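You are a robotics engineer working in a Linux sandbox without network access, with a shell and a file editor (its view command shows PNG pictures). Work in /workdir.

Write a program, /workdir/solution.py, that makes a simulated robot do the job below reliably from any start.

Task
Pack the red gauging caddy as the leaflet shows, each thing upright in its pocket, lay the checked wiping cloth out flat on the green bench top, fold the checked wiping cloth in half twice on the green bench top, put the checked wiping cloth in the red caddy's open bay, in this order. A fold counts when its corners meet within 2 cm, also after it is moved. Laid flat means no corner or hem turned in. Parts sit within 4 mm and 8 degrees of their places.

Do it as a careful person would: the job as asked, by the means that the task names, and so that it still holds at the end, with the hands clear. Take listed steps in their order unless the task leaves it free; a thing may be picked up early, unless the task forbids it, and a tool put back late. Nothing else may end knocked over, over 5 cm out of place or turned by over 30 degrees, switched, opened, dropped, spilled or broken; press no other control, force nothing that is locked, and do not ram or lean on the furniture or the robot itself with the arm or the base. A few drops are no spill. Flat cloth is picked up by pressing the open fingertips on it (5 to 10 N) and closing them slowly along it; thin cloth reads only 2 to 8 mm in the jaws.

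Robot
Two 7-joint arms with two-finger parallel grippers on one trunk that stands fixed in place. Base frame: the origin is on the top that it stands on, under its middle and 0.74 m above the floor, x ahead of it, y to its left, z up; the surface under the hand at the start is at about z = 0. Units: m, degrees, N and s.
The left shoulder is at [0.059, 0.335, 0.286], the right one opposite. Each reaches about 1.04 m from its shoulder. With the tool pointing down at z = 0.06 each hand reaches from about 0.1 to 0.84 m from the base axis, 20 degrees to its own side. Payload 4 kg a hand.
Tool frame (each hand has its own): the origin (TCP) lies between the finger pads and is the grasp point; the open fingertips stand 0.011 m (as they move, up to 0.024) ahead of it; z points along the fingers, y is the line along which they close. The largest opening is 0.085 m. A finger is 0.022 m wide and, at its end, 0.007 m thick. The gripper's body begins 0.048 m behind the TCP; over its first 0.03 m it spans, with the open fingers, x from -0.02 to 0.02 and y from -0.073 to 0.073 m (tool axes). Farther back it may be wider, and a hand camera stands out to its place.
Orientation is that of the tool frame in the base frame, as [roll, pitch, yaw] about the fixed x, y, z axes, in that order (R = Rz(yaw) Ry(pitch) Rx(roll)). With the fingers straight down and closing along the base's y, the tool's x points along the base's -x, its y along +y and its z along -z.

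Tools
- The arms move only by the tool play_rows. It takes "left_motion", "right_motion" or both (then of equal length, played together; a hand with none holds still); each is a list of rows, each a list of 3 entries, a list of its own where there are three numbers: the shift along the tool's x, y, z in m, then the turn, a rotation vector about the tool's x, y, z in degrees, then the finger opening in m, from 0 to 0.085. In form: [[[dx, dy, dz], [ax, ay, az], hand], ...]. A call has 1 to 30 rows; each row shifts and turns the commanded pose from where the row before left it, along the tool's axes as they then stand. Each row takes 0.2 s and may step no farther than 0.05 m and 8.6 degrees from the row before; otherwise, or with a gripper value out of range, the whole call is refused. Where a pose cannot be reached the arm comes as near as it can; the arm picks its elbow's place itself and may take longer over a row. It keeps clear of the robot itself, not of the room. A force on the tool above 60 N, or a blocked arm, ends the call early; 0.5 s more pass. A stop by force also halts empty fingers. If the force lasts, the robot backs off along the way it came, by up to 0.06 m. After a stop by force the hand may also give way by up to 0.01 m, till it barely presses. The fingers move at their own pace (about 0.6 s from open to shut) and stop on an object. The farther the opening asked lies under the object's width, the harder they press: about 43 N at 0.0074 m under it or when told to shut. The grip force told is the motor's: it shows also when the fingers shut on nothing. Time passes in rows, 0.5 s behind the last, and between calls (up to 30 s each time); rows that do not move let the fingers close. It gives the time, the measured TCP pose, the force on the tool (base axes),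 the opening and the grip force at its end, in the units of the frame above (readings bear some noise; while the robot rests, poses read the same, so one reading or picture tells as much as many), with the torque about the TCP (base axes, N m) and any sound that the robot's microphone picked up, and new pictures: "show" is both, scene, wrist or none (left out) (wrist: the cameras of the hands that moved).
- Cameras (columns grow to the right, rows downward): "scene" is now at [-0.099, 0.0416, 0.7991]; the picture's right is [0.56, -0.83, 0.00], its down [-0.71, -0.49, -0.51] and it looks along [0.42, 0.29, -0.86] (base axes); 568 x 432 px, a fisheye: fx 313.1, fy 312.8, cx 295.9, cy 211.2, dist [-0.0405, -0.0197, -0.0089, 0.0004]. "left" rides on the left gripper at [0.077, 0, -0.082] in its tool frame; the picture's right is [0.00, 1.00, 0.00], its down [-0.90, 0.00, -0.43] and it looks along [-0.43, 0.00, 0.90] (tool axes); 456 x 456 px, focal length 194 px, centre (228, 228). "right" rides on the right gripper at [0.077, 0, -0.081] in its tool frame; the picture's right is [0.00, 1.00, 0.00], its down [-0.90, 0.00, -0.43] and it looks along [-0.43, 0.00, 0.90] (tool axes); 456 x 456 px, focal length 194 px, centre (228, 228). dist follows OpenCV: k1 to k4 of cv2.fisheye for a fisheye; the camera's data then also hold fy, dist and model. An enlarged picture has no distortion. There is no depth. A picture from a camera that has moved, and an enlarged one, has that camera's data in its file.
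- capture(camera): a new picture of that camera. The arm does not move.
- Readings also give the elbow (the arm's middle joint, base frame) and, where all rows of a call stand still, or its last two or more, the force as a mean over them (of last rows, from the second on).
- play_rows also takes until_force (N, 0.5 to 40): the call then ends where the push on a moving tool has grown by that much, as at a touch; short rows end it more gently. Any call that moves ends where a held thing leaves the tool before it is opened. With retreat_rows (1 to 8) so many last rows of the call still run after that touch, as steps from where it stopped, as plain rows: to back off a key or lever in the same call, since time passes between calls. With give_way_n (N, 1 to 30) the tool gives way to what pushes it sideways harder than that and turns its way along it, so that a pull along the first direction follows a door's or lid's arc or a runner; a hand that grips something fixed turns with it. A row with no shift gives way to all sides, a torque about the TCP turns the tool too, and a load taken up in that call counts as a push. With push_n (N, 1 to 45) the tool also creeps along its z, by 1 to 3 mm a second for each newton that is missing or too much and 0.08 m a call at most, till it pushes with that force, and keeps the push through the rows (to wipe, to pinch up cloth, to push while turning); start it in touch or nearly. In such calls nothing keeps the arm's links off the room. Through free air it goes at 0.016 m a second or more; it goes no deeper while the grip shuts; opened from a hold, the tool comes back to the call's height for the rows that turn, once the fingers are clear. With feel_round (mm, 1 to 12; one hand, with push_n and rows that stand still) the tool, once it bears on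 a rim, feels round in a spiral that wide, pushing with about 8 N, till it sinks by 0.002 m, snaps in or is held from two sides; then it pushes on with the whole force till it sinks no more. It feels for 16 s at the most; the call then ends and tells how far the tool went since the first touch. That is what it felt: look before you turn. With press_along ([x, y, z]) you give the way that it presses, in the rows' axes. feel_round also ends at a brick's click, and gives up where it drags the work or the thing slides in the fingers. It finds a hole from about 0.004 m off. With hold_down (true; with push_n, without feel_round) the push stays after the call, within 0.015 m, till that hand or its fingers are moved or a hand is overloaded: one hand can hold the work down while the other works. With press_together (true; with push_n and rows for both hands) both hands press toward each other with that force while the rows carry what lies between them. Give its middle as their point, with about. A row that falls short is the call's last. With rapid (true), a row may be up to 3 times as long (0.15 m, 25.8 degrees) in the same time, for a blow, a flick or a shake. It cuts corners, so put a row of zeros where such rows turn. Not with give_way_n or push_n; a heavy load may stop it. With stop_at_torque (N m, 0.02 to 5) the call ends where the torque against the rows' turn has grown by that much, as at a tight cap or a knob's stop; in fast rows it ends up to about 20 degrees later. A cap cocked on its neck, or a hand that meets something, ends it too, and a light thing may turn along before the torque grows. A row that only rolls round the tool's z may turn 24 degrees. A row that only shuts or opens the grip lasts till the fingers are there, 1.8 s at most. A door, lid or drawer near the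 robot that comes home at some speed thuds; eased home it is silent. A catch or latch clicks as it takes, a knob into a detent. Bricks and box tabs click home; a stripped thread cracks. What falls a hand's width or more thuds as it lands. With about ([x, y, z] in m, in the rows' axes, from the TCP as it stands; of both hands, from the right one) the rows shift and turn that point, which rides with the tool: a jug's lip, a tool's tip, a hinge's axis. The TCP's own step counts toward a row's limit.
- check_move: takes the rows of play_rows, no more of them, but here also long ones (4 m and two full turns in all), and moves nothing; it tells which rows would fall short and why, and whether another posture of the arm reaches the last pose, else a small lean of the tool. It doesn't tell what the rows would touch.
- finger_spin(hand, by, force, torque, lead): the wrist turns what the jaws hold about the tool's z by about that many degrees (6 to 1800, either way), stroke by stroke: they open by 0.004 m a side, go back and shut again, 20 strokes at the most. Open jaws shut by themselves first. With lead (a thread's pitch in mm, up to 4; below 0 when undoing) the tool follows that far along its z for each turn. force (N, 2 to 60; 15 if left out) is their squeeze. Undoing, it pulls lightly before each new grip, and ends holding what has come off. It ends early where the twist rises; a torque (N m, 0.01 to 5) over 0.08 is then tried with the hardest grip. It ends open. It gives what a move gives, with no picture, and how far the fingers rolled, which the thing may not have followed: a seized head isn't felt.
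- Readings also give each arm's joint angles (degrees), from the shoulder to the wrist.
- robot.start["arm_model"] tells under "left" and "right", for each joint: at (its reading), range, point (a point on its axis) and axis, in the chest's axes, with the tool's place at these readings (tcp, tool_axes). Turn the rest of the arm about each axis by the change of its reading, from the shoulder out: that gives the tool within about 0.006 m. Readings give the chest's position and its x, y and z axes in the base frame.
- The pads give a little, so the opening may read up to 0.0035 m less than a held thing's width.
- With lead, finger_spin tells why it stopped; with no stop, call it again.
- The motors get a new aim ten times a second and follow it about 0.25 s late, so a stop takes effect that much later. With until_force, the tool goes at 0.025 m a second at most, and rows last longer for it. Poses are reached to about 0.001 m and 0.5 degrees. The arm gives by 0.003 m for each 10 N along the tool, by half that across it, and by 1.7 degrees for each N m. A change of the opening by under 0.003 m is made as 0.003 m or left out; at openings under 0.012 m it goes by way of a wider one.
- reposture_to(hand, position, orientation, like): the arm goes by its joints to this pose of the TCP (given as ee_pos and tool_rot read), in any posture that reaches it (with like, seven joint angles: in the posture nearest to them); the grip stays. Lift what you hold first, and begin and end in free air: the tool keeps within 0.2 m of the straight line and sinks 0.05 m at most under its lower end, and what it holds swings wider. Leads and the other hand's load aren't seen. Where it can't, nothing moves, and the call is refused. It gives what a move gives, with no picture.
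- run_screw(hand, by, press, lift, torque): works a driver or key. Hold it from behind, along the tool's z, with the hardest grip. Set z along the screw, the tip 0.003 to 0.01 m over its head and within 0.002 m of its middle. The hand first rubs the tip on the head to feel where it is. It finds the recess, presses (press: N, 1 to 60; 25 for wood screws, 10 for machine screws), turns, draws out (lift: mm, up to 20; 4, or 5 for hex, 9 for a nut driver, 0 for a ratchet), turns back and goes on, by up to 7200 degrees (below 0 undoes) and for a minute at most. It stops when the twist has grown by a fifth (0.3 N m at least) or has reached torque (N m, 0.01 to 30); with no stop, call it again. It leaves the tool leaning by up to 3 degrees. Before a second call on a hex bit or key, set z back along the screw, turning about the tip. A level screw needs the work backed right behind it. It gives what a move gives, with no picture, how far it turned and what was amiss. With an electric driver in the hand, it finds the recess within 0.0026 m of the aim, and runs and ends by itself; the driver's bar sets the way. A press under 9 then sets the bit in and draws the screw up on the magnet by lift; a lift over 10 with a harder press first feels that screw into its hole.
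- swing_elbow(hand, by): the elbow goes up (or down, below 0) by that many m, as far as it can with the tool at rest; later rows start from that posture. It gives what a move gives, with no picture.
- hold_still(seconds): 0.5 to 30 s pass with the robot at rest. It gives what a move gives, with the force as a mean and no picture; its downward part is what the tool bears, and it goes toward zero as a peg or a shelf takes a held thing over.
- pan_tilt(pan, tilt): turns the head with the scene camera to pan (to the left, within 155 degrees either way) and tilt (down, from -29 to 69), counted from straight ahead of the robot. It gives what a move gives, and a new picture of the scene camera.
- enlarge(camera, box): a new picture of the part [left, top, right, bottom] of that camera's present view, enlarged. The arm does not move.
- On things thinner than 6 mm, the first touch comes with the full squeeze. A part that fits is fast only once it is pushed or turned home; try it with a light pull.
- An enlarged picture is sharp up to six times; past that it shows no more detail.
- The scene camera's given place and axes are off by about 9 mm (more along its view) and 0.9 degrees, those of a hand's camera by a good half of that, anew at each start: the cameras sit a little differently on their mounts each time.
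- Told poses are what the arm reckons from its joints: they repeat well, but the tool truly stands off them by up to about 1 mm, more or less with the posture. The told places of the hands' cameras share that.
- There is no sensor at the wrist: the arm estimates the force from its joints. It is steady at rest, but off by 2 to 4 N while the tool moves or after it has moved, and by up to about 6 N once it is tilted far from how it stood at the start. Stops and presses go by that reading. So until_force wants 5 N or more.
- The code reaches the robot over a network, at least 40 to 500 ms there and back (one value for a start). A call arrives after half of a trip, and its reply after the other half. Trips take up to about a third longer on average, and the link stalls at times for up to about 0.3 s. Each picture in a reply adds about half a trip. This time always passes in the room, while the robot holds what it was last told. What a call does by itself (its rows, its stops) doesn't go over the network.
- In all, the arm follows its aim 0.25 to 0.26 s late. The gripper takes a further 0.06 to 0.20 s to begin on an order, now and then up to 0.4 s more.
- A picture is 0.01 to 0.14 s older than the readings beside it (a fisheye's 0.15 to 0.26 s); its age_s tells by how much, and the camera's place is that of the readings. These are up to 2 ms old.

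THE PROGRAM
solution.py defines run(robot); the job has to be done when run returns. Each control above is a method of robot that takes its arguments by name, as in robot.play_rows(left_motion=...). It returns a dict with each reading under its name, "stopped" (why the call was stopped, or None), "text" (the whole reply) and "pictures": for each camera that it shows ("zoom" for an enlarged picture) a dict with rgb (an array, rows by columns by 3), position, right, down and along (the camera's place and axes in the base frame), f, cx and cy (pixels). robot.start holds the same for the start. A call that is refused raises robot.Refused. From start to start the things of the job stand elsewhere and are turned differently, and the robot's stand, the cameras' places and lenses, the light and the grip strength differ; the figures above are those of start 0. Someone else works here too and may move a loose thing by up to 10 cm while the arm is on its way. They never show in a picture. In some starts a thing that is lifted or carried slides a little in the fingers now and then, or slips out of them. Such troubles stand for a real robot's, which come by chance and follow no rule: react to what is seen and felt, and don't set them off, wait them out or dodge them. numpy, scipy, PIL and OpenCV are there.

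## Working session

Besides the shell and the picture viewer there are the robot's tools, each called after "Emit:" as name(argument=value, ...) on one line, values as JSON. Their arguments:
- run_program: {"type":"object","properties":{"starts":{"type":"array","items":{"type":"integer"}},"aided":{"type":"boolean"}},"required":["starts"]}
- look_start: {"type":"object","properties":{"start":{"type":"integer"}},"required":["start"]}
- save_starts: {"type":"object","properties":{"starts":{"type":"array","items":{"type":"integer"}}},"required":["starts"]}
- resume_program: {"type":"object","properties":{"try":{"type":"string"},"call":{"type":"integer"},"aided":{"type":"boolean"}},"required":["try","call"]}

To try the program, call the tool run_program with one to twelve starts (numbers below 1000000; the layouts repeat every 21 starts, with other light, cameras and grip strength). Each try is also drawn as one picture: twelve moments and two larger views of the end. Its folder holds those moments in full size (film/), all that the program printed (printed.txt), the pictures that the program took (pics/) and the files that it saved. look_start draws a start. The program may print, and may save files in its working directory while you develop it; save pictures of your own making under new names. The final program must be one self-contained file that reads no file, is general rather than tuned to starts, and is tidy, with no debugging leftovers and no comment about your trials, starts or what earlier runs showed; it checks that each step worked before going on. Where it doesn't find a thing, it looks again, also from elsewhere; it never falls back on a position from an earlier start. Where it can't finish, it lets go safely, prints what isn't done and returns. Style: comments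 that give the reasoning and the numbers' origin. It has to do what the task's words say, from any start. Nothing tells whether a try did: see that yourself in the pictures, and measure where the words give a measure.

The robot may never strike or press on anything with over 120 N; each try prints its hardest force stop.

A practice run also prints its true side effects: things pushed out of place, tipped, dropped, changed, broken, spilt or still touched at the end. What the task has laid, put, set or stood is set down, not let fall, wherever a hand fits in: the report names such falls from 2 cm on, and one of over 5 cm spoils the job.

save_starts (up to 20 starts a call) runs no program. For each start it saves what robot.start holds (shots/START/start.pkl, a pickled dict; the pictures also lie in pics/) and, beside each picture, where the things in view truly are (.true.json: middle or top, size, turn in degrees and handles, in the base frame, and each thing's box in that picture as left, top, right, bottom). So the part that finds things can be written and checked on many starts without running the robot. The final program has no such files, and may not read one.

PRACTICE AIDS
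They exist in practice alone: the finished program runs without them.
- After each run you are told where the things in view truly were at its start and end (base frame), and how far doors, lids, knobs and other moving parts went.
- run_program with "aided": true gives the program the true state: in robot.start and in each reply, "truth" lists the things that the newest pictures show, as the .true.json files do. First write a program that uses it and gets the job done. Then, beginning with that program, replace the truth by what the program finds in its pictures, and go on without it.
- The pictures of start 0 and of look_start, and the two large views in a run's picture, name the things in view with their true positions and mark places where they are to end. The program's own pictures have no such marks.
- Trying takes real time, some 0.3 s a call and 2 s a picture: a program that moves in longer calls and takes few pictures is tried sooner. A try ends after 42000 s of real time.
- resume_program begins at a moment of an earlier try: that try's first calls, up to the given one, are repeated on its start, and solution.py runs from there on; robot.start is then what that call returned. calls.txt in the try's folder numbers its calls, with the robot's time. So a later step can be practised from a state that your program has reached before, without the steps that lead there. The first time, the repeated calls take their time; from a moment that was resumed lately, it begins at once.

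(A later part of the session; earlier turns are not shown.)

```bash
cd /workdir; cat src/p3.py
```

```text
# ---------------------------------------------------------------- what stands where

# The hand's camera and the middle of its free view, in the tool's axes: the palm
# hides what lies more than 36 degrees from the tool's z.
CAMERA_AT, CAMERA_AIM = np.array([0.077, 0.0, -0.082]), unit([-0.25, 0.0, 1.0])
# The head's pole: its foot and its bracket, as seen from the hands' cameras.
POLE_AXIS = np.array([-0.02, 0.0, 0.0])
POLE_FOOT, POLE_BRACKET = (0.05, 0.05), (0.078, 0.028, 0.135)


def hand_balls(opening):
    """Balls (x, y, z, radius) in the tool's axes that outline the hand."""
    tip, inner = fingertip(opening), opening / 2
    knuckle = 0.03 + 0.365 * opening
    balls = [(0, 0, -0.07, 0.024), (0, 0, -0.105, 0.04), (0.05, 0, -0.11, 0.025), (0.085, 0, -0.092, 0.03)]
    balls += [(0, 0, -back, 0.048) for back in (0.14, 0.18, 0.22, 0.265, 0.31)]
    for side in (-1, 1):
        for back, thick in ((0, 0.008), (0.012, 0.014), (0.024, 0.014), (0.036, 0.016)):
            balls += [(x, side * y, tip - back, 0) for x in (-0.011, 0, 0.011) for y in (inner, inner + thick)]
        for back in (0.05, 0.065, 0.08):
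            balls += [(x, side * knuckle, tip - back, 0.012) for x in (-0.004, 0.004)]
            balls += [(x, side * knuckle / 2, tip - back - 0.005, 0.012) for x in (-0.008, 0.008)]
    return np.array(balls)


def outside(*gaps):
    """The distance to a box-like body, from the gaps to it along its axes."""
    gaps = np.array(gaps)
    return np.linalg.norm(np.maximum(gaps, 0), axis=0) + np.minimum(gaps.max(0), 0)


def cylinder_gap(points, at, radius, top):
    return outside(np.linalg.norm((points - at)[..., :2], axis=-1) - radius, points[..., 2] - at[2] - top)


def box_gap(points, place, half_x, half_y, top):
    x, y, z = np.moveaxis(place.local(points), -1, 0)
    return outside(abs(x) - half_x, abs(y) - half_y, z - top)


@dataclass(eq=False)
class Thing:
    kind: Kind
    place: Place
    packed: bool = False

    def gap(self, points):
        if not self.kind.round:
            return box_gap(points, self.place, *self.kind.painted.max(0))
        return np.min([cylinder_gap(points, self.place.at, *tier) for tier in self.kind.tiers], 0)


class Room:
    """What the robot has found so far, and how near a hand would come to it."""

    def __init__(self, bench, caddy, leaflet):
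        self.bench, self.caddy, self.leaflet = bench, caddy, leaflet
        self.holder = None
        self.things = []

    def move_caddy(self, caddy):
        for thing in self.things:
            if thing.packed:
                thing.place = Place(caddy.world(self.caddy.local(thing.place.at)), caddy.yaw)
        self.caddy = caddy

    def leaflet_gap(self, points):
        x, y, z = np.moveaxis(self.leaflet.local(points), -1, 0)
        (front, _), (ridge, top), (back, _) = LEAFLET_SIDE
        normal = unit([top, front - ridge])
        side = np.max([(y - front) * normal[0] + z * normal[1], back - y, z - top], 0)
        return outside(abs(x) - LEAFLET_HALF, side)

    def gaps(self, points, but=None, caddy=True):
        """Each point's distance to the nearest thing other than `but`."""
        origin = Place(np.zeros(3))
        gaps = [points[..., 2], points @ self.bench.v - self.bench.wall, self.leaflet_gap(points),
                cylinder_gap(points, origin.at, *POLE_FOOT), box_gap(points, origin, *POLE_BRACKET),
                cylinder_gap(points, POLE_AXIS, 0.03, 0.8)]
        gaps += [cylinder_gap(points, flat(SHOULDER[hand]), 0.052, 0.35) for hand in HANDS]
        gaps += [thing.gap(points) for thing in self.things if thing is not but]
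        if caddy:
            gaps.append(box_gap(points, self.caddy, CADDY_SIZE[0] / 2, CADDY_SIZE[1] / 2, CADDY_SIZE[2]))
        if self.holder is not None:
            gaps.append(cylinder_gap(points, self.holder, HOLDER_RADIUS, HOLDER_HEIGHT))
        return np.min(gaps, 0)

    def clearance(self, points, rots, balls, **options):
        """The least gap of these balls, for each of the tool's poses."""
        middles = np.asarray(points)[:, None] + balls[:, :3] @ np.swapaxes(rots, 1, 2)
        return (self.gaps(middles, **options) - balls[:, 3]).min(1)

    def route(self, hand, start, goal, balls, but=None):
        """A way from one pose to another: up, round the arm's base in an arc, and
        down. The arc is raised, or bent in or out, and the hand is turned early or
        late, by as little as a clearance of 0.02 asks."""
        (point, rot), (end, end_rot) = start, goal
        (heading, lean), (end_heading, end_lean) = heading_and_lean(rot), heading_and_lean(end_rot)
        first, last = flat(point - SHOULDER[hand]), flat(end - SHOULDER[hand])
        turns = wrist_turn(hand, point, heading), wrist_turn(hand, end, end_heading)
        share = np.linspace(0, 1, 3 + int(max(length(last - first) / 0.03, abs(turns[1] - turns[0]) / 20)))
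        angles = bearing(first) + wrap(bearing(last) - bearing(first)) * share
        radii = np.interp(share, (0, 1), (length(first), length(last)))
        slope = np.interp(share, (0, 1), (point[2], end[2]))
        rots = {pace: np.array([attitude(angle + np.interp(part, (0, 1), turns), lean + (end_lean - lean) * part)
                                for angle, part in zip(angles, np.interp(share, pace, (0, 1)))])
                for pace in ((0, 1), (0, 0.6), (0.4, 1))}
        ends = self.clearance([point, end], np.array([rot, end_rot]), balls, but=but)
        wanted, best = min(0.02, ends.min() - 0.002), (-np.inf, None)
        options = itertools.product(np.arange(min(point[2], end[2]), 0.56, 0.025), (0, 0.05, -0.05, 0.1, -0.1), rots)
        for height, bend, pace in sorted(options, key=lambda o: o[0] + abs(o[1]) + 0.02 * (o[2] != (0, 1))):
            points = flat(SHOULDER[hand]) + towards(angles).T * (radii + bend * np.sin(np.pi * share))[:, None]
            points[:, 2] = np.maximum(height, slope)
            gap = self.clearance(points, rots[pace], balls, but=but).min()
            wrists = np.linalg.norm(points - rots[pace][:, :, 2] * WRIST_TO_TCP - SHOULDER[hand], axis=1)
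            gap -= max(0, WRIST_RANGE[0] - 0.01 - wrists.min(), wrists.max() - WRIST_RANGE[1] - 0.015)
            if gap > best[0]:
                best = (gap, list(zip(points, rots[pace])))
            if gap >= wanted:
                break
        return [(at, turned, None) for at, turned in best[1][:-1:2] + [best[1][-1], goal]]


class Worker:
    """The robot in its room: travelling, parking and finding the rigid things."""

    def __init__(self, rig):
        self.rig = rig
        self.room = None

    def travel(self, hand, point, rot, opening=None):
        """Take the empty hand to a pose, clear of everything."""
        opening = self.rig.asked[hand] if opening is None else opening
        way = self.room.route(hand, self.rig.pose(hand), (point, rot), hand_balls(opening))
        self.rig.move(hand, [(at, turned, opening) for at, turned, _ in way])
        return self.rig.is_at(hand, point, 0.012)

    def parking(self, hand):
        """Out of the other arm's way and out of the scene camera's view of the things."""
        yaw = self.room.bench.yaw
        angle, radius, height = (yaw + 15, 0.45, 0.36) if hand == "left" else (yaw - 8, 0.24, 0.52)
        return flat(SHOULDER[hand]) + towards(angle) * radius + UP * height, attitude(angle + 180)

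    def park(self, hand):
        point, rot = self.parking(hand)
        if not self.rig.is_at(hand, point, 0.02):
            self.travel(hand, point, rot)

    def viewpoint(self, hand, target, distance, turn=180):
        """The pose from which the hand's camera sees a point, that far off."""
        heading, lean = bearing(target - SHOULDER[hand]) + turn, NO_LEAN
        for _ in range(4):
            rot = attitude(heading, lean)
            point = target - rot @ (CAMERA_AT + CAMERA_AIM * distance)
            if in_reach(hand, point, rot):
                break
            lean = lean_to_reach(hand, point) * 1.1
        return point, rot

    def find_furniture(self, wide):
        """The bench, the caddy and the leaflet in a picture of the scene camera."""
        bench = find_bench(wide)
        if bench is None:
            return None
        view = TopView(wide, bench.corners().mean(0), 0.8, 0.0025)
        caddy, leaflet = find_caddy(view), find_leaflet(view, bench)
        return Room(bench, caddy, leaflet) if caddy and leaflet else None

    def get_bearings(self):
        """Clear the view, find the furniture, and calibrate all three cameras."""
        rig = self.rig
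        bench = find_bench(rig.picture("scene", rig.last["pictures"]["scene"]))
        if bench is None:
            bench = find_bench(self.turn_head(20))
        if bench is None:
            raise GiveUp("the green bench top was not found")
        # Nothing else is known yet, so the hands pass well above the leaflet's 0.265.
        self.room = Room(bench, None, None)
        for hand in HANDS:
            rig.rise(hand, 0.34)
            rig.move(hand, [(*self.parking(hand), OPEN)])
        for pan in (20, 45, 0, 70):
            wide = self.turn_head(pan)
            self.room = self.find_furniture(wide)
            if self.room:
                break
        else:
            raise GiveUp("the caddy or the leaflet was not found")
        block_corners = self.room.caddy.world(BLOCK_MIDDLE + patch((-0.13, 0.13), (-0.11, 0.11), 0, 2))
        close = rig.look_closely("scene", wide, block_corners)
        for hand in ("right", "left"):
            self.park(OTHER[hand])
            self.calibrate_hand(hand)
        # Scatter of the scene camera's mount, as the robot's data sheet gives it.
        rig.mount["scene"], _, _ = calibrate([close], self.room.caddy, [0.006, 0.006] + [0.012] * 4, True)
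        wide.correct(rig.mount["scene"])
        better = self.find_furniture(wide)
        if better:
            self.room.bench, self.room.leaflet = better.bench, better.leaflet

    def turn_head(self, pan):
        self.rig.last = self.rig.robot.pan_tilt(pan=pan, tilt=69)
        return self.rig.look("scene")

    def calibrate_hand(self, hand):
        """Two near views from opposite sides fix the camera's offset; a farther
        one parts its shift from its tilt."""
        rig, room = self.rig, self.room
        for extra in (0, 30):
            pictures = []
            for turn, distance in ((255, 0.245), (165, 0.34), (75, 0.245)):
                middle = room.caddy.world(BLOCK_MIDDLE)
                self.travel(hand, *self.viewpoint(hand, middle, distance, turn + extra), OPEN)
                around = room.caddy.world(BLOCK_MIDDLE + patch((-0.11, 0.11), (-0.085, 0.085), 0, 2))
                pictures.append(rig.look_closely(hand, rig.look(hand), around))
            error, caddy, agreeing = calibrate(pictures, room.caddy, [0.004, 0.004, 0.008, 0.008, 0.008, 0.008])
            if agreeing > 0.6:
                # The scene camera saw the leaflet with much the same error as the caddy.
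                room.leaflet = room.leaflet.moved((caddy.at - room.caddy.at)[:2])
                rig.mount[hand], room.caddy = error, caddy
                return
        raise GiveUp("the caddy's pockets were not found")

    def spot(self, view, kind):
        """Where things of this kind seem to stand on the bench, and how well each fits."""
        room = self.room
        for place, share in sightings(view, kind, HOLDER_FLOOR if kind is THERMOMETER else 0.0):
            free = min(room.leaflet_gap(place.at + UP * 0.02),
                       box_gap(place.at, room.caddy, CADDY_SIZE[0] / 2, CADDY_SIZE[1] / 2, 1.0))
            if kind is THERMOMETER:
                # Other things are white too; only this one rises from a black holder.
                holder = place.world(rings((0.017, 0.02), (0.017, HOLDER_HEIGHT - HOLDER_FLOOR)))
                share *= ((view.read(view.light, holder) < -0.5).mean() > 0.6
                          and view.read(view.bench(), place.world(rings((0.04, 0.02)))).mean() > 0.15)
            if free > 0:
                yield place, share

    def observe(self, view, least):
        """Bring the loose things up to date from a view. One whose place shows bare
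        bench is forgotten, and where two kinds claim a patch the better fit has it."""
        room, bare = self.room, view.bench()
        room.things = [thing for thing in room.things if thing.packed or view.read(
            bare, thing.place.world(thing.kind.painted * [0.6, 0.6, 0.95])).mean() < 0.85]
        loose = [thing for thing in room.things if not thing.packed]
        found = [(share, kind, place) for kind in dict.fromkeys(self.missing() + [thing.kind for thing in loose])
                 for place, share in self.spot(view, kind) if share > least]
        claimed = []
        for _, kind, place in sorted(found, key=lambda sighting: -sighting[0]):
            outline = hull(view.cells(place.world(kind.painted)))
            if any(overlap(outline, other) > 0.25 for other in claimed):
                continue
            claimed.append(outline)
            near = [thing for thing in room.things if length(flat(thing.place.at - place.at)) < 0.025]
            if not near and kind in self.missing():
                room.things.append(Thing(kind, place))
            elif near and near[0].kind is kind:
                near[0].place = place
            else:
                continue
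            if kind is THERMOMETER:
                room.holder = flat(place.at)

    def missing(self):
        kinds = [kind for kind, _, _ in POCKETS]
        for thing in self.room.things:
            kinds.remove(thing.kind)
        return kinds

    def survey(self):
        """Find all loose things afresh: by the scene camera, patch by patch from
        the caddy's near side on, and what it misses by the hands' cameras."""
        rig, room, bench = self.rig, self.room, self.room.bench
        for hand in HANDS:
            self.park(hand)
        room.things = [thing for thing in room.things if thing.packed]
        middle = room.caddy.at @ bench.u
        patches = [bench.at(middle + du, np.interp(share, (0, 1), (bench.wall, bench.edge)))
                   for du in (-0.25, 0.1, -0.55, 0.45) for share in (0.7, 0.3)]
        wide = rig.look("scene")
        for centre in patches:
            if self.missing():
                close = rig.look_closely("scene", wide, centre + patch((-0.17, 0.17), (-0.17, 0.17), 0.04, 2))
                self.observe(TopView(close, centre, 0.32, 0.001), 0.72)
        for centre, hand in itertools.product(patches[:4], HANDS):
            if self.missing() and length(flat(centre - SHOULDER[hand])) > 0.25:
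                self.park(OTHER[hand])
                self.travel(hand, *self.viewpoint(hand, centre, 0.42), OPEN)
                self.observe(TopView(rig.look(hand), centre, 0.35, 0.001), 0.62)


# ---------------------------------------------------------------- packing

CARRY_HEIGHT = 0.11  # of a carried thing's foot: over all but the thermometer
< truncated lines 296-302 >
...ing is taken and put in. The tool leans the same way at both ends,
    about its closing line, so the pads stay upright and so does the thing."""
    hand: str
    tip: float      # height of the fingertips over the thing's foot
    width: float
    slack: float    # room on each side of the thing on the way down
    tilt: float
    taking: float = 0.0
    putting: float = 0.0
    merit: float = 0.0

    @property
    def opening(self):
        return self.width + 2 * self.slack

    def resembles(self, other):
        return (self.hand, self.tilt) == (other.hand, other.tilt) and abs(wrap(self.taking - other.taking)) < 40

    def pose(self, foot, heading):
        """The thing's axis crosses the pads' middle line 0.01 from their tips."""
        rot = attitude(heading, towards(heading) * self.tilt)
        height = self.tip - 0.01 * rot[2, 2] + 0.011 * abs(rot[2, 0])
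        return foot + UP * height + rot[:, 2] * (0.01 - fingertip(self.width)), rot

    def approach(self, thing, heading):
        """The TCP's places for the last look, just over the thing, and at the grip."""
        point, rot = self.pose(thing.place.at, heading)
        over = point + UP * (thing.kind.height + 0.01 - self.tip)
        back = (max(0.125, thing.kind.height + 0.045) - self.tip) / rot[2, 2]
        return [point + rot[:, 2] * back, over, point], rot

    def loaded_balls(self, kind):
        """The hand's balls with those of the thing that it holds."""
        point, rot = self.pose(np.zeros(3), 0)
        radius = kind.tiers[0][0]
        load = np.vstack([rings((radius, z))[::3] for z in np.linspace(0, kind.height, 4)])
        return np.vstack([hand_balls(self.width), np.column_stack([(load - point) @ rot, np.zeros(len(load))])])


def crowding(hand, point):
    """How far the straight arm to a point comes within 0.15 of the head's pole."""
    start, line = flat(SHOULDER[hand]), flat(point - SHOULDER[hand])
    nearest = start + line * np.clip((POLE_AXIS - start) @ line / (line @ line), 0, 1)
    return max(0.0, 0.15 - length(nearest - POLE_AXIS))


class Packer(Worker):
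    """Puts the things into their pockets, in the leaflet's order."""

    def seat(self, step):
        """Where the foot of that step's thing belongs."""
        return self.room.caddy.world(flat(POCKETS[step][1]) + UP * POCKET_FLOOR)

    def rate(self, grip, headings, stations, balls, **options):
        """The clearance at each heading, or -1 where the arm cannot follow."""
        ways = [stations(heading) for heading in headings]
        rots = np.array([rot for _, rot in ways])
        gaps = np.min([self.room.clearance(points, rots, balls, **options)
                       for points in zip(*[points for points, _ in ways])], 0)
        fine = [all(in_reach(grip.hand, point, rot) and 30 < wrist_turn(grip.hand, point, heading) < 330
                    for point in points) for (points, rot), heading in zip(ways, headings)]
        return np.where(fine, gaps, -1.0)

    def taking_gaps(self, thing, grip, headings):
        return self.rate(grip, headings, lambda heading: grip.approach(thing, heading),
                         hand_balls(grip.opening), but=thing)

    def grips(self, thing, step):
        """The ways to move a thing to its pocket. Clearance counts up to 0.012;
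        beyond that an upright hand, a free arm and short moves decide."""
        kind, seat, found = thing.kind, self.seat(step), []
        for hand, (rank, (tip, width)), tilt in itertools.product(HANDS, enumerate(kind.grips), TILTS):
            grip = Grip(hand, tip, width, 0.004, tilt)
            takes = puts = np.arange(0.0, 360.0, 15.0)
            if not kind.round:
                square = np.array([90, 270] if width < SLOT_LENGTH / 2 else [0, 180])
                takes, puts = thing.place.yaw + square, self.room.caddy.yaw + square

            def lowering(heading):
                point, rot = grip.pose(seat, heading)
                return [point + UP * CARRY_HEIGHT, point], rot

            # The fingertips end just over the block by design, so it is left out.
            put = self.rate(grip, puts, lowering, hand_balls(grip.opening), but=thing, caddy=False)
            turns = [np.array([wrist_turn(hand, at, heading) for heading in headings])
                     for at, headings in ((thing.place.at, takes), (seat, puts))]
            parked = self.rig.is_at(hand, self.parking(hand)[0], 0.02)
            cost = (0.002 * rank + 0.0001 * abs(tilt) + 0.002 * parked + 0.1 * crowding(hand, thing.place.at)
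                    + 0.00001 * (abs(turns[0][:, None] - turns[1][None]) + abs(turns[0][:, None] - 180)))
            for slack in (0.007, 0.004) if put.max() > 0 else ():
                gaps = np.minimum(self.taking_gaps(thing, Grip(hand, tip, width, slack, tilt), takes)[:, None], put)
                merit = np.where(gaps > 0.001, np.minimum(gaps, 0.012) + slack / 2 - cost, -1)
                for _ in range(2):
                    i, j = np.unravel_index(merit.argmax(), merit.shape)
                    if merit[i, j] > -1:
                        found.append(Grip(hand, tip, width, slack, tilt, takes[i], puts[j], merit[i, j]))
                    merit[abs(wrap(takes - takes[i])) < 50] = -1
        return found

    def carrying(self, thing, grip, start, foot, heading):
        """The way from a pose to where the held thing hangs over a place."""
        goal = grip.pose(flat(foot) + UP * CARRY_HEIGHT, heading)
        return self.room.route(grip.hand, start, goal, grip.loaded_balls(thing.kind), but=thing)

    def arm_agrees(self, thing, grip, step):
        """Whether the robot confirms the whole move, with 0.012 to spare toward its trunk."""
        rig, seat = self.rig, self.seat(step)
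        points, rot = grip.approach(thing, grip.taking)
        lifted = points[-1] + UP * CARRY_HEIGHT
        way = self.room.route(grip.hand, rig.pose(grip.hand), (points[0], rot), hand_balls(OPEN))[::2]
        way += [(point, rot, None) for point in points + [lifted + unit(flat(POLE_AXIS - lifted)) * 0.012]]
        way += self.carrying(thing, grip, (lifted, rot), seat, grip.putting)[::2]
        return rig.can_follow(grip.hand, way + [(*grip.pose(seat, grip.putting), None)])

    def plan(self, step, failed):
        """The thing and the best grip for a step, unlike those that have failed."""
        options = [(thing, grip) for thing in self.room.things
                   if thing.kind is POCKETS[step][0] and not thing.packed for grip in self.grips(thing, step)]
        options.sort(key=lambda option: -option[1].merit)
        refused = list(failed)
        for hand in dict.fromkeys(grip.hand for _, grip in options):
            self.park(OTHER[hand])
            for thing, grip in options:
                if grip.hand == hand and not any(map(grip.resembles, refused)):
                    if self.arm_agrees(thing, grip, step):
                        return thing, grip
                    refused.append(grip)
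        return None, None

    def confirm(self, thing, grip):
        """Look down from the hand: update the things around, and measure this one."""
        rig = self.rig
        wide = rig.look(grip.hand)
        view = TopView(wide, thing.place.at, 0.22, 0.001)
        self.observe(view, 0.8)
        if thing in self.room.things:
            close = rig.look_closely(grip.hand, wide, thing.place.world(rings((0.04, 0), (0.03, thing.kind.height))))
            middle = view.points(view.cells(thing.place.at + UP * thing.kind.height * 0.7))
            for place, share in self.spot(TopView(close, middle, 0.11, 0.0004), thing.kind):
                if share > 0.68 and length(place.at - thing.place.at) < 0.02:
                    thing.place = place
                    if not thing.kind.round:
                        grip.taking += wrap(4 * (place.yaw - grip.taking)) / 4
                    return True
        return False

    def holds(self, grip):
        """The pads give by up to 0.0035; empty jaws would close by the whole squeeze."""
        return -0.005 < self.rig.width(grip.hand) - grip.width < 0.003

    def take(self, thing, grip):
        rig, hand = self.rig, grip.hand
        (_, over, point), rot = grip.approach(thing, grip.taking)
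        rig.move(hand, [(over + UP * 0.01, rot, grip.opening), (over, rot, None), (over, rot, None)])
        rig.move(hand, [(point, rot, None)], step=0.02, until_force=6.0)
        if rig.is_at(hand, point, 0.004):
            rig.jaws(hand, [grip.width + 0.003, grip.width - SQUEEZE, grip.width - SQUEEZE])
            if self.holds(grip):
                rig.move(hand, [(point + UP * 0.03, rot, None), (point + UP * CARRY_HEIGHT, rot, None)], step=0.025)
                return True
            rig.jaws(hand, [grip.opening] * 3)
        rig.rise(hand, over[2] + 0.03)
        return False

    def carry(self, thing, grip, foot, heading):
        """Bring the held thing over a place. A slide in the fingers may stop the
        move as a slip does; the jaws' width tells which it was."""
        rig, hand = self.rig, grip.hand
        for _ in range(3):
            if not self.holds(grip):
                return False
            way = self.carrying(thing, grip, rig.pose(hand), foot, heading)
            if not rig.move(hand, way, step=0.04):
                return self.holds(grip) and rig.is_at(hand, way[-1][0], 0.01)
        return False

    def see_caddy(self, hand, span):
        """Measure the caddy's place anew from where the hand is; False if it is not there."""
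        rig, room = self.rig, self.room
        around = room.caddy.world(BLOCK_MIDDLE + patch((-0.1, 0.1), (-0.08, 0.08), 0, 2))
        filled = sum(thing.packed for thing in room.things)
        caddy, agreeing = locate_caddy(rig.look_closely(hand, rig.look(hand), around), room.caddy, filled, span)
        # One picture is good to about 0.0015, so a smaller shift is no news.
        if agreeing > 0.25 and length(caddy.world(BLOCK_MIDDLE) - room.caddy.world(BLOCK_MIDDLE)) > 0.002:
            room.move_caddy(caddy)
        return agreeing > 0.25

    def find_again(self):
        """After a mishap: the caddy and every loose thing, afresh."""
        room = self.room
        for hand in HANDS:
            self.park(hand)
        caddy = find_caddy(TopView(self.rig.look("scene"), room.caddy.at, 0.4, 0.0025))
        if caddy and length(caddy.world(BLOCK_MIDDLE) - room.caddy.world(BLOCK_MIDDLE)) > 0.015:
            room.move_caddy(caddy)
            self.travel("left", *self.viewpoint("left", caddy.world(BLOCK_MIDDLE), 0.27), OPEN)
            self.see_caddy("left", 0.03)
        self.survey()

    def put_in(self, grip, step):
        """Lower the thing until it bears. The pockets have under 0.0005 of play, so
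        where it lands on the rim the hand feels for the hole."""
        rig, hand = self.rig, grip.hand
        point, rot = grip.pose(self.seat(step), grip.putting)
        depth = BLOCK_TOP - POCKET_FLOOR

        def is_in():
            return rig.pose(hand)[0][2] - point[2] < depth / 2

        rig.move(hand, [(point + UP * (depth + 0.02), rot, None)], step=0.025)
        rig.move(hand, [(point - UP * 0.005, rot, None)], step=0.02, until_force=6.0)
        for spiral in (4, 8):
            if not is_in() and self.holds(grip):
                rig.jaws(hand, [rig.asked[hand]] * 3, push_n=12, feel_round=spiral,
                         press_along=(rot.T @ -UP).tolist())
        return is_in()

    def let_go(self, grip, kind):
        rig, hand = self.rig, grip.hand
        rig.jaws(hand, [grip.width + 0.008] * 3)
        point, rot = rig.pose(hand)
        clear = point + UP * (kind.height - grip.tip + 0.015)
        rig.move(hand, [(clear, rot, None), (clear + UP * 0.05, rot, OPEN)], step=0.025)

    def put_back(self, thing, grip):
        """Stand a thing that is still held where it was taken, and free the hand."""
        rig, hand = self.rig, grip.hand
        point, rot = grip.pose(thing.place.at, grip.taking)
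        rig.rise(hand, point[2] + CARRY_HEIGHT)
        if self.holds(grip):
            self.carry(thing, grip, thing.place.at, grip.taking)
            rig.move(hand, [(point - UP * 0.005, rot, None)], step=0.02, until_force=6.0)
        self.let_go(grip, thing.kind)

    def is_seated(self, hand, step):
        """Whether the step's thing shows at its pocket's place, sunk to the floor."""
        rig, kind, seat = self.rig, POCKETS[step][0], self.seat(step)
        close = rig.look_closely(hand, rig.look(hand), seat + rings((0.04, 0.03), (0.03, kind.height)))
        return any(share > 0.55 and length(place.at - seat) < 0.008 for place, share
                   in sightings(TopView(close, seat, 0.13, 0.0005, BLOCK_TOP), kind, POCKET_FLOOR, BLOCK_TOP))

    def move_thing(self, thing, grip, step, insist):
        """From over the measured thing to its pocket. False where it must be tried anew."""
        if not self.take(thing, grip):
            return False
        if not (self.carry(thing, grip, self.seat(step), grip.putting)
                and (self.see_caddy(grip.hand, 0.015) or insist) and self.put_in(grip, step)):
            self.put_back(thing, grip)
            return False
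        self.let_go(grip, thing.kind)
        thing.place, thing.packed = Place(self.seat(step), self.room.caddy.yaw), True
        for turn in (180, 100, 260):
            if self.is_seated(grip.hand, step):
                return True
            self.travel(grip.hand, *self.viewpoint(grip.hand, thing.place.at, 0.3, turn), OPEN)
        self.room.things.remove(thing)
        return False

    def pack_step(self, step):
        failed, mishaps = [], 0
        for _ in range(8):
            thing, grip = self.plan(step, failed)
            if thing is None:
                failed = []
                self.find_again()
                continue
            (lookout, _, _), rot = grip.approach(thing, grip.taking)
            self.travel(grip.hand, lookout, rot, OPEN)
            planned = thing.place.at
            if not self.confirm(thing, grip):
                # If it has been moved but is still in view, it is known anew by now.
                if thing in self.room.things:
                    failed.append(grip)
                    self.survey()
            elif length(thing.place.at - planned) < 0.015:
                if self.taking_gaps(thing, grip, [grip.taking])[0] < 0.001 or not self.arm_agrees(thing, grip, step):
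                    failed.append(grip)
                elif self.move_thing(thing, grip, step, insist=mishaps > 0):
                    return
                else:
                    mishaps += 1
                    failed += [grip] * (mishaps > 1)
                    self.find_again()
        raise GiveUp("the %s is not in its pocket" % POCKETS[step][0].name)

    def pack(self):
        self.survey()
        for step in range(len(POCKETS)):
            self.pack_step(step)
```

```bash
cd /workdir; sed -n 292,304p src/p3.py; cat src/p4.py src/p5.py
```

```text
# ---------------------------------------------------------------- packing

CARRY_HEIGHT = 0.11  # of a carried thing's foot: over all but the thermometer
SQUEEZE = 0.008      # asked under a thing's width: the jaws' full 43 N
TILTS = (0, 15, -15, 28, -28, 40, -40)


@dataclass
class Grip:
    """How a thing is taken and put in. The tool leans the same way at both ends,
    about its closing line, so the pads stay upright and so does the thing."""
    hand: str


# ---------------------------------------------------------------- seeing the cloth

# The cloth is a square with eight checks to a side. Of two opposite hems one runs
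# along the outer edge of a blue stripe, whose middle lies STRIPE from it.
SIDE, CHECK, STRIPE = 0.316, 0.0395, 0.0065
CORNERS = np.array([[1, 1, 0], [-1, 1, 0], [-1, -1, 0], [1, -1, 0]])
# Its outline when flat, folded once and folded twice.
SHEET, STRIP, PACKET = (SIDE, SIDE), (SIDE, 0.163), (0.163, 0.163)


def mirrored(vectors, along):
    """Level vectors mirrored about a direction."""
    normal = left_of(along)
    return vectors - 2 * np.multiply.outer(vectors @ normal, normal)


def match_checks(view, guess, points, sides, face=1):
    """Where a part of the cloth lies, by its checks, and how well they agree (up to 1).
    The points count from a corner or a hem's middle; face is -1 for the back."""
    wave = np.cos(2 * np.pi * (points[:, :2] + sides * STRIPE) / CHECK).sum(1)

    def score(place):
        warm = view.read(view.warm, place.world(points * [1, face, 1]))
        return -np.corrcoef(wave, warm)[0, 1] if warm.std() > 0 else 0.0

    # A wider search could lock on to the next check.
    shifts = np.arange(-0.012, 0.013, 0.006)
    starts = [guess.moved(change) for change in itertools.product(shifts, shifts, (-6, 0, 6))]
    return climb(score, max(starts, key=score), 0.003, 0.0003)


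@dataclass
class Flap:
    """A corner that is turned in: where its tip lies and where it belongs, and at
    both places the directions of its longer and its shorter hem."""
    tip: np.ndarray
    hems: np.ndarray
    home: np.ndarray
    home_hems: np.ndarray

    @property
    def reach(self):
        return length(self.home - self.tip)


class ClothView(TopView):
    """A view of the cloth from above. Its outline is traced only where it borders
    on the bench top: the floor and the leaflet are too like it in colour."""

    def __init__(self, picture, centre, room, half=0.3, cell=0.001):
        super().__init__(picture, centre, half, cell, height=0.003)
        self.bench_top = room.bench
        box = block(CADDY_SIZE) + 0.003 * np.sign(block(CADDY_SIZE))
        hidden = self.silhouette(room.caddy.world(box)) | self.grown(self.silhouette(room.leaflet.world(LEAFLET)), 0.02)
        # Where an over-exposed picture clips the bench's green, its red is still under the cloth's.
        red, green, _ = np.moveaxis(cv2.GaussianBlur(self.rgb, (0, 0), 1.0), -1, 0)
        lit = self.seen & (self.warm < 0.15) & (self.light > -1.3)
        self.top = lit & np.where(green > 249, red < 247, self.green > 0.065)
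        plain = lit & ~self.top & ~hidden
        plain &= self.grid @ room.bench.v < room.bench.edge - 0.003
        self.blue = -self.warm
        self.mask = np.zeros_like(plain)
        # The cloth is the patch with stripes, which make its blueness vary.
        for blob in self.blobs(self.opened(self.closed(plain, 0.003), 0.008), 0.004):
            inside = cv2.fillPoly(np.zeros(plain.shape, np.uint8), [blob.astype(np.int32)], 1) > 0
            if self.blue[inside].std() > 0.04:
                self.mask = ndimage.binary_fill_holes(self.closed(plain & self.grown(inside, 0.008), 0.014))
                break
        self.area = self.mask.sum() * cell ** 2
        self.outline = flat(self.grid[self.mask & self.grown(self.top, 2 * cell)])
        self.middle = flat(self.grid[self.mask].mean(0)) if self.area else None

    def bench_edge(self):
        """Where the green ends toward the free edge, in this view, or None."""
        bench, steps = self.bench_top, np.arange(-0.03, 0.03, self.cell)
        middle = self.grid.mean((0, 1)) @ bench.u
        lines = np.array([bench.at(middle + u, bench.edge) + np.outer(steps, bench.v)
                          for u in np.arange(-0.2, 0.2, 0.005)])
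        green = self.read(self.top, lines)
        clean = (self.read(self.seen, lines).min(1) > 0.5) & (green[:, :8].min(1) > 0.5) & (green[:, -8:].max(1) < 0.5)
        return bench.edge + steps[0] + np.median(green[clean].sum(1) - 0.5) * self.cell if clean.sum() > 10 else None

    def beyond(self, place, size):
        """How far each point of the outline lies outside a rectangle."""
        return (abs(place.local(self.outline))[:, :2] - np.array(size) / 2).max(1)

    def rectangle(self, size, yaws):
        """The rectangle that holds the whole outline and has most of it on its sides."""
        def score(place):
            out = self.beyond(place, size)
            return np.mean(1 / (1 + (out / 0.003) ** 2) - np.clip(out - 0.003, 0, 0.03) * 100)

        starts = []
        for yaw in yaws:
            local = (self.outline @ yawed(yaw))[:, :2]
            ends = np.array([local.min(0) + np.array(size) / 2, local.max(0) - np.array(size) / 2])
            starts += [Place(yawed(yaw) @ [x, y, 0], yaw) for x in ends[:, 0] for y in ends[:, 1]]
        return climb(score, max(starts, key=score), 0.004, 0.0005)[0]

    def sheet(self):
        """Where the cloth would lie if it were flat. Wrinkles draw it together, so
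        the square is centred on it where it nearly spans the square."""
        place = self.rectangle(SHEET, self.bench_top.yaw + np.arange(-25, 65, 3))
        low, high = np.percentile(place.local(self.outline), (0.3, 99.7), axis=0)
        return Place(place.world(np.where(high - low > SIDE - 0.04, (low + high) / 2, 0)), place.yaw)

    def shortfalls(self, place, size):
        """How far the cloth stays from each corner of a rectangle, less what the
        corner juts over the bench's edge."""
        cloth, corners = flat(self.grid[self.mask]), place.world(CORNERS * [*size, 0] / 2)
        jutting = np.maximum(corners @ self.bench_top.v - self.bench_top.edge + 0.003, 0)
        return np.array([np.linalg.norm(cloth - corner, axis=1).min() for corner in corners]) - jutting

    def fills(self, place, size):
        """Whether the cloth has this rectangle's shape, to within the 0.02 that a fold allows."""
        return self.shortfalls(place, size).max() < 0.022 and np.percentile(self.beyond(place, size), 98) < 0.012

    def blue_sides(self, sheet):
        """For the sheet's x and y, 1 if the hem on the plus side is the blue one, else -1."""
        local, sides = sheet.local(self.outline), []
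        depths = 0.002 + np.arange(20) * CHECK / 20
        for axis in np.eye(3)[:2]:
            on_hem = abs(local @ axis) > SIDE / 2 - 0.015
            inward = -np.outer(np.sign(local[on_hem] @ axis), depths)
            blue = self.read(self.blue, sheet.world(local[on_hem, None] + inward[..., None] * axis))
            sides.append(1 if (blue * np.sin(2 * np.pi * inward / CHECK)).sum() < 0 else -1)
        return np.array(sides)

    def flaps(self, sheet):
        """The corners that are turned in. Each lies mirrored about the crease that
        cuts it off the sheet's square, and its own checks then tell exactly where."""
        sides, found = self.blue_sides(sheet), []
        ends = flat(cv2.approxPolyDP(hull(self.outline[:, :2] * 1000), 6, True)[:, 0]) / 1000
        edges = np.linspace(ends, np.roll(ends, 1, 0), 12)[1:-1]
        for corner in CORNERS[self.shortfalls(sheet, SHEET) > 0.022]:
            home = sheet.world(corner * SIDE / 2)
            crease = edges[:, np.linalg.norm(edges - home, axis=2).min(0).argmin()]
            on, along = crease[0], unit(crease[-1] - crease[0])
            outward = left_of(along) * np.sign((home - on) @ left_of(along))
            tip = Place(on + mirrored(home - on, along) + UP * 0.006, bearing(mirrored(towards(sheet.yaw), along)))
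            points = patch((0.004, 0.1), (0.004, 0.1), 0, 24) * -corner
            points = points[(Place(home, sheet.yaw).world(points) - on) @ outward > 0.015]
            if len(points) > 60:
                better, agreement = match_checks(self, tip, points, sides, -1)
                tip = better if agreement > 0.5 else tip
            hems = np.array(sorted(np.diag(-corner)[:2], key=lambda hem: abs(yawed(sheet.yaw) @ hem @ outward)))
            found.append(Flap(flat(tip.at), (hems * [1, -1, 1]) @ yawed(tip.yaw).T, home, hems @ yawed(sheet.yaw).T))
        return sorted(found, key=lambda flap: -flap.reach)


# ---------------------------------------------------------------- laying the cloth flat

def fingers_at(point, rot, opening=0.0):
    """The TCP that puts the fingertips at a point, their lower edge at its height.
    They are 0.022 wide."""
    return point - rot[:, 2] * fingertip(opening) + UP * 0.011 * abs(rot[2, 0])


def heading_across(point, line, wish=180):
    """The left hand's heading with the jaws closing along a line; of the two,
    the one whose last joint stands nearer to `wish`."""
    return min((bearing(line) - 90, bearing(line) + 90), key=lambda h: abs(wrist_turn("left", point, h) - wish))


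ONE_RIDGE = (0.0012, 0.0045)  # what the jaws read on one pinched-up layer


class Spreader(Worker):
    """Finds the cloth and lays it flat, with the left hand: the right one reaches
    only the cloth's nearest hem."""

    def spot_at(self, beyond, inside, height=0.0):
        """A point that far beyond the caddy and that far inside the bench's free edge."""
        bench = self.room.bench
        return bench.at(self.room.caddy.at @ bench.u + CADDY_SIZE[0] / 2 + beyond, bench.edge - inside, height)

    def look_down(self, centre, turn=0):
        """A view from 0.4 above. The picture's short way lies along the bench, and
        its free part's middle is 0.043 beside the camera's aim."""
        rig, heading = self.rig, self.room.bench.yaw + 195 + turn
        turn = wrist_turn("left", centre, heading)
        self.travel("left", *self.viewpoint("left", centre + towards(heading) * 0.043, 0.4, turn), OPEN)
        return ClothView(rig.look_closely("left", rig.look("left"), centre + rings((0.24, 0))), centre, self.room)

    def see_cloth(self, centre):
        """A view with the cloth in its middle. Where it is not near the expected
        place, the hand turns, and then searches the bench's free side."""
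        places = [centre, centre] + [self.spot_at(beyond, 0.2) for beyond in (0.2, 0.4, -0.45)]
        for centre, turn in zip(places, (0, -40, 0, 0, 0)):
            view = self.look_down(centre, turn)
            if view.area and length(view.middle - centre) > 0.05:
                view = self.look_down(view.middle)
            if len(view.outline) > 200:
                edge = view.bench_edge()
                self.room.bench.edge = self.room.bench.edge if edge is None else edge
                return view
        raise GiveUp("the cloth was not found")

    def land(self, hand, point, rot, opening):
        """Set the open fingertips down on the cloth until they bear with 5 N."""
        self.travel(hand, fingers_at(flat(point) + UP * 0.05, rot, opening), rot, opening)
        self.rig.move(hand, [(fingers_at(flat(point) + UP * 0.009, rot, opening), rot, None)])
        self.rig.move(hand, [(fingers_at(flat(point) - UP * 0.006, rot, opening), rot, None)], until_force=5.0)

    def pinch(self, hand, point, rot, opening):
        """Press the fingertips on the cloth and shut them slowly; gives what they read."""
        self.land(hand, point, rot, opening)
        self.rig.jaws(hand, [opening, *np.arange(opening, 0.011, -0.009), 0], push_n=6,
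                      press_along=(rot.T @ -UP).tolist())
        return self.rig.width(hand)

    def unpinch(self, hand):
        """Cloth clings to jaws that open by less than 0.035."""
        self.rig.jaws(hand, [0.04] * 3)
        self.rig.move(hand, [(self.rig.pose(hand)[0] + UP * 0.05, None, None)], step=0.015)

    def slide(self, point, line, legs, opening=OPEN):
        """Press both fingertips on the cloth, along a line, and take it through
        legs of a place and a turn. It clings to the pads more than to the bench."""
        heading = heading_across(point, line, 180 - legs[-1][1] / 2)
        self.land("left", point, attitude(heading), opening)
        height = self.rig.pose("left")[0][2]
        self.rig.move("left", [(flat(place) + UP * height, attitude(heading + turn), None) for place, turn in legs],
                      step=0.01, turn=5, push_n=7)
        self.rig.rise("left", height + 0.055)

    def smooth(self, point, outward):
        """One fingertip pins the cloth while the other wipes outward as the jaws open."""
        rig = self.rig
        rot = attitude(heading_across(point, outward, wrist_turn("left", point, heading_and_lean(rig.pose("left")[1])[0])))
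        self.land("left", point + outward * 0.006, rot, 0.012)
        level = rig.pose("left")[0][2] - fingertip(0.012)
        way = [(flat(point) + outward * opening / 2 + UP * (level + fingertip(opening)), rot, opening)
               for opening in np.linspace(0.012, 0.07, 9)[1:]]
        rig.move("left", way + way[-1:], push_n=5)
        rig.rise("left", way[-1][0][2] + 0.04)

    def turn_back(self, flap, attempt):
        """Pinch a large flap up by its tip and lay it back where it belongs. So near
        the tip, with one finger just off its long hem, the layer under it stays."""
        rig = self.rig
        along, across, opening = ((0.012, 0.014, 0.032), (0.012, 0.012, 0.03), (0.014, 0.016, 0.036))[attempt % 3]
        (long, short), (home_long, home_short) = flap.hems, flap.home_hems
        point = flap.tip + long * along + short * across
        turn = wrap(bearing(home_long) - bearing(long))
        heading = heading_across(point, short, 180 - turn / 2)
        self.pinch("left", point, attitude(heading), opening)
        rig.move("left", [(point + UP * 0.06 + unit(flap.home - flap.tip) * 0.012 + long * 0.005, None, None)], step=0.02)
        if not ONE_RIDGE[0] < rig.width("left") < ONE_RIDGE[1]:
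            rig.move("left", [(point + UP * 0.03, None, None)], step=0.02)
            return self.unpinch("left")
        # A low arc, with the long hem a little slack, that ends 0.03 too far across
        # it: a taut or upright hem would stay turned in as a narrow strip.
        goal = flap.home + home_long * (along + 0.006) + home_short * (across + opening / 2 - 0.03)
        way = []
        for share in np.linspace(0.2, 1, 9):
            gone = (1 - np.cos(np.pi * share)) / 2
            height = 0.325 * length(flap.home - point) * abs(np.sin(np.pi * share)) ** 0.8 + 0.002 + 0.006 * gone
            rot = attitude(heading + turn * share)
            way.append((fingers_at(point + (goal - point) * gone + UP * height, rot), rot, None))
        rig.move("left", way, step=0.02)
        self.unpinch("left")
        self.smooth(goal + home_short * 0.04, -home_short)

    def brush_out(self, flap, attempt):
        """Brush a small flap open with the shut fingers, which pass just over the flat
        cloth, from on the flap; or else lower, and from behind its tip."""
        outward = unit(flap.home - flap.tip)
        start, height = flap.tip - outward * 0.015, 0.0055
        if attempt == 0:
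            start, height = flap.tip + unit(flap.hems.sum(0)) * 0.02 + outward * max(0, flap.reach / 2 - 0.065), 0.008
        rot = attitude(heading_across(start, outward))
        begin, end = (fingers_at(point + UP * height, rot) for point in (start, flap.home + outward * 0.012))
        self.travel("left", begin + UP * 0.04, rot, 0.0)
        self.rig.move("left", [(begin, rot, None)])
        self.rig.move("left", [(end, rot, None), (end + UP * 0.04, rot, None)], step=0.015)

    def spread(self):
        """Open the turned-in corners, the largest first, at a spot with room all round."""
        spot, yaw = self.spot_at(0.234, 0.185), self.room.bench.yaw + 22
        centre, pinched, brushed, pointed = spot, 0, 0, None
        for _ in range(12):
            view = self.see_cloth(centre)
            sheet = view.sheet()
            flaps, centre = view.flaps(sheet), sheet.at
            if not flaps:
                break
            large = flaps[0].reach > 0.19
            if length(sheet.at - spot) > (0.02 if large else 0.07) or large and abs(yaw - sheet.yaw) > 6:
                # The fingers press along the diagonal without flaps. The cloth lags in a turn.
                lag = np.clip(0.4 * (yaw - sheet.yaw), -6, 6)
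                line = left_of(unit(flaps[0].home - sheet.at))
                self.slide(sheet.at, line, [(spot, (yaw - sheet.yaw + lag) * large)])
                centre = spot
            elif large:
                self.turn_back(flaps[0], pinched)
                pinched, pointed = pinched + 1, flaps[0].home + flaps[0].home_hems[0] * SIDE
            else:
                self.brush_out(flaps[0], brushed)
                brushed += 1
        else:
            raise GiveUp("the cloth does not lie flat")
        if pointed is not None:
            # The crease has left wrinkles at its pointed end; a short tow draws them out.
            corner = min(sheet.world(CORNERS * SIDE / 2), key=lambda corner: length(corner - pointed))
            outward = unit(corner - sheet.at)
            self.slide(corner - outward * 0.056, left_of(outward), [(corner - outward * 0.031, 0)], 0.04)
            view = self.see_cloth(sheet.at)
        return view
```

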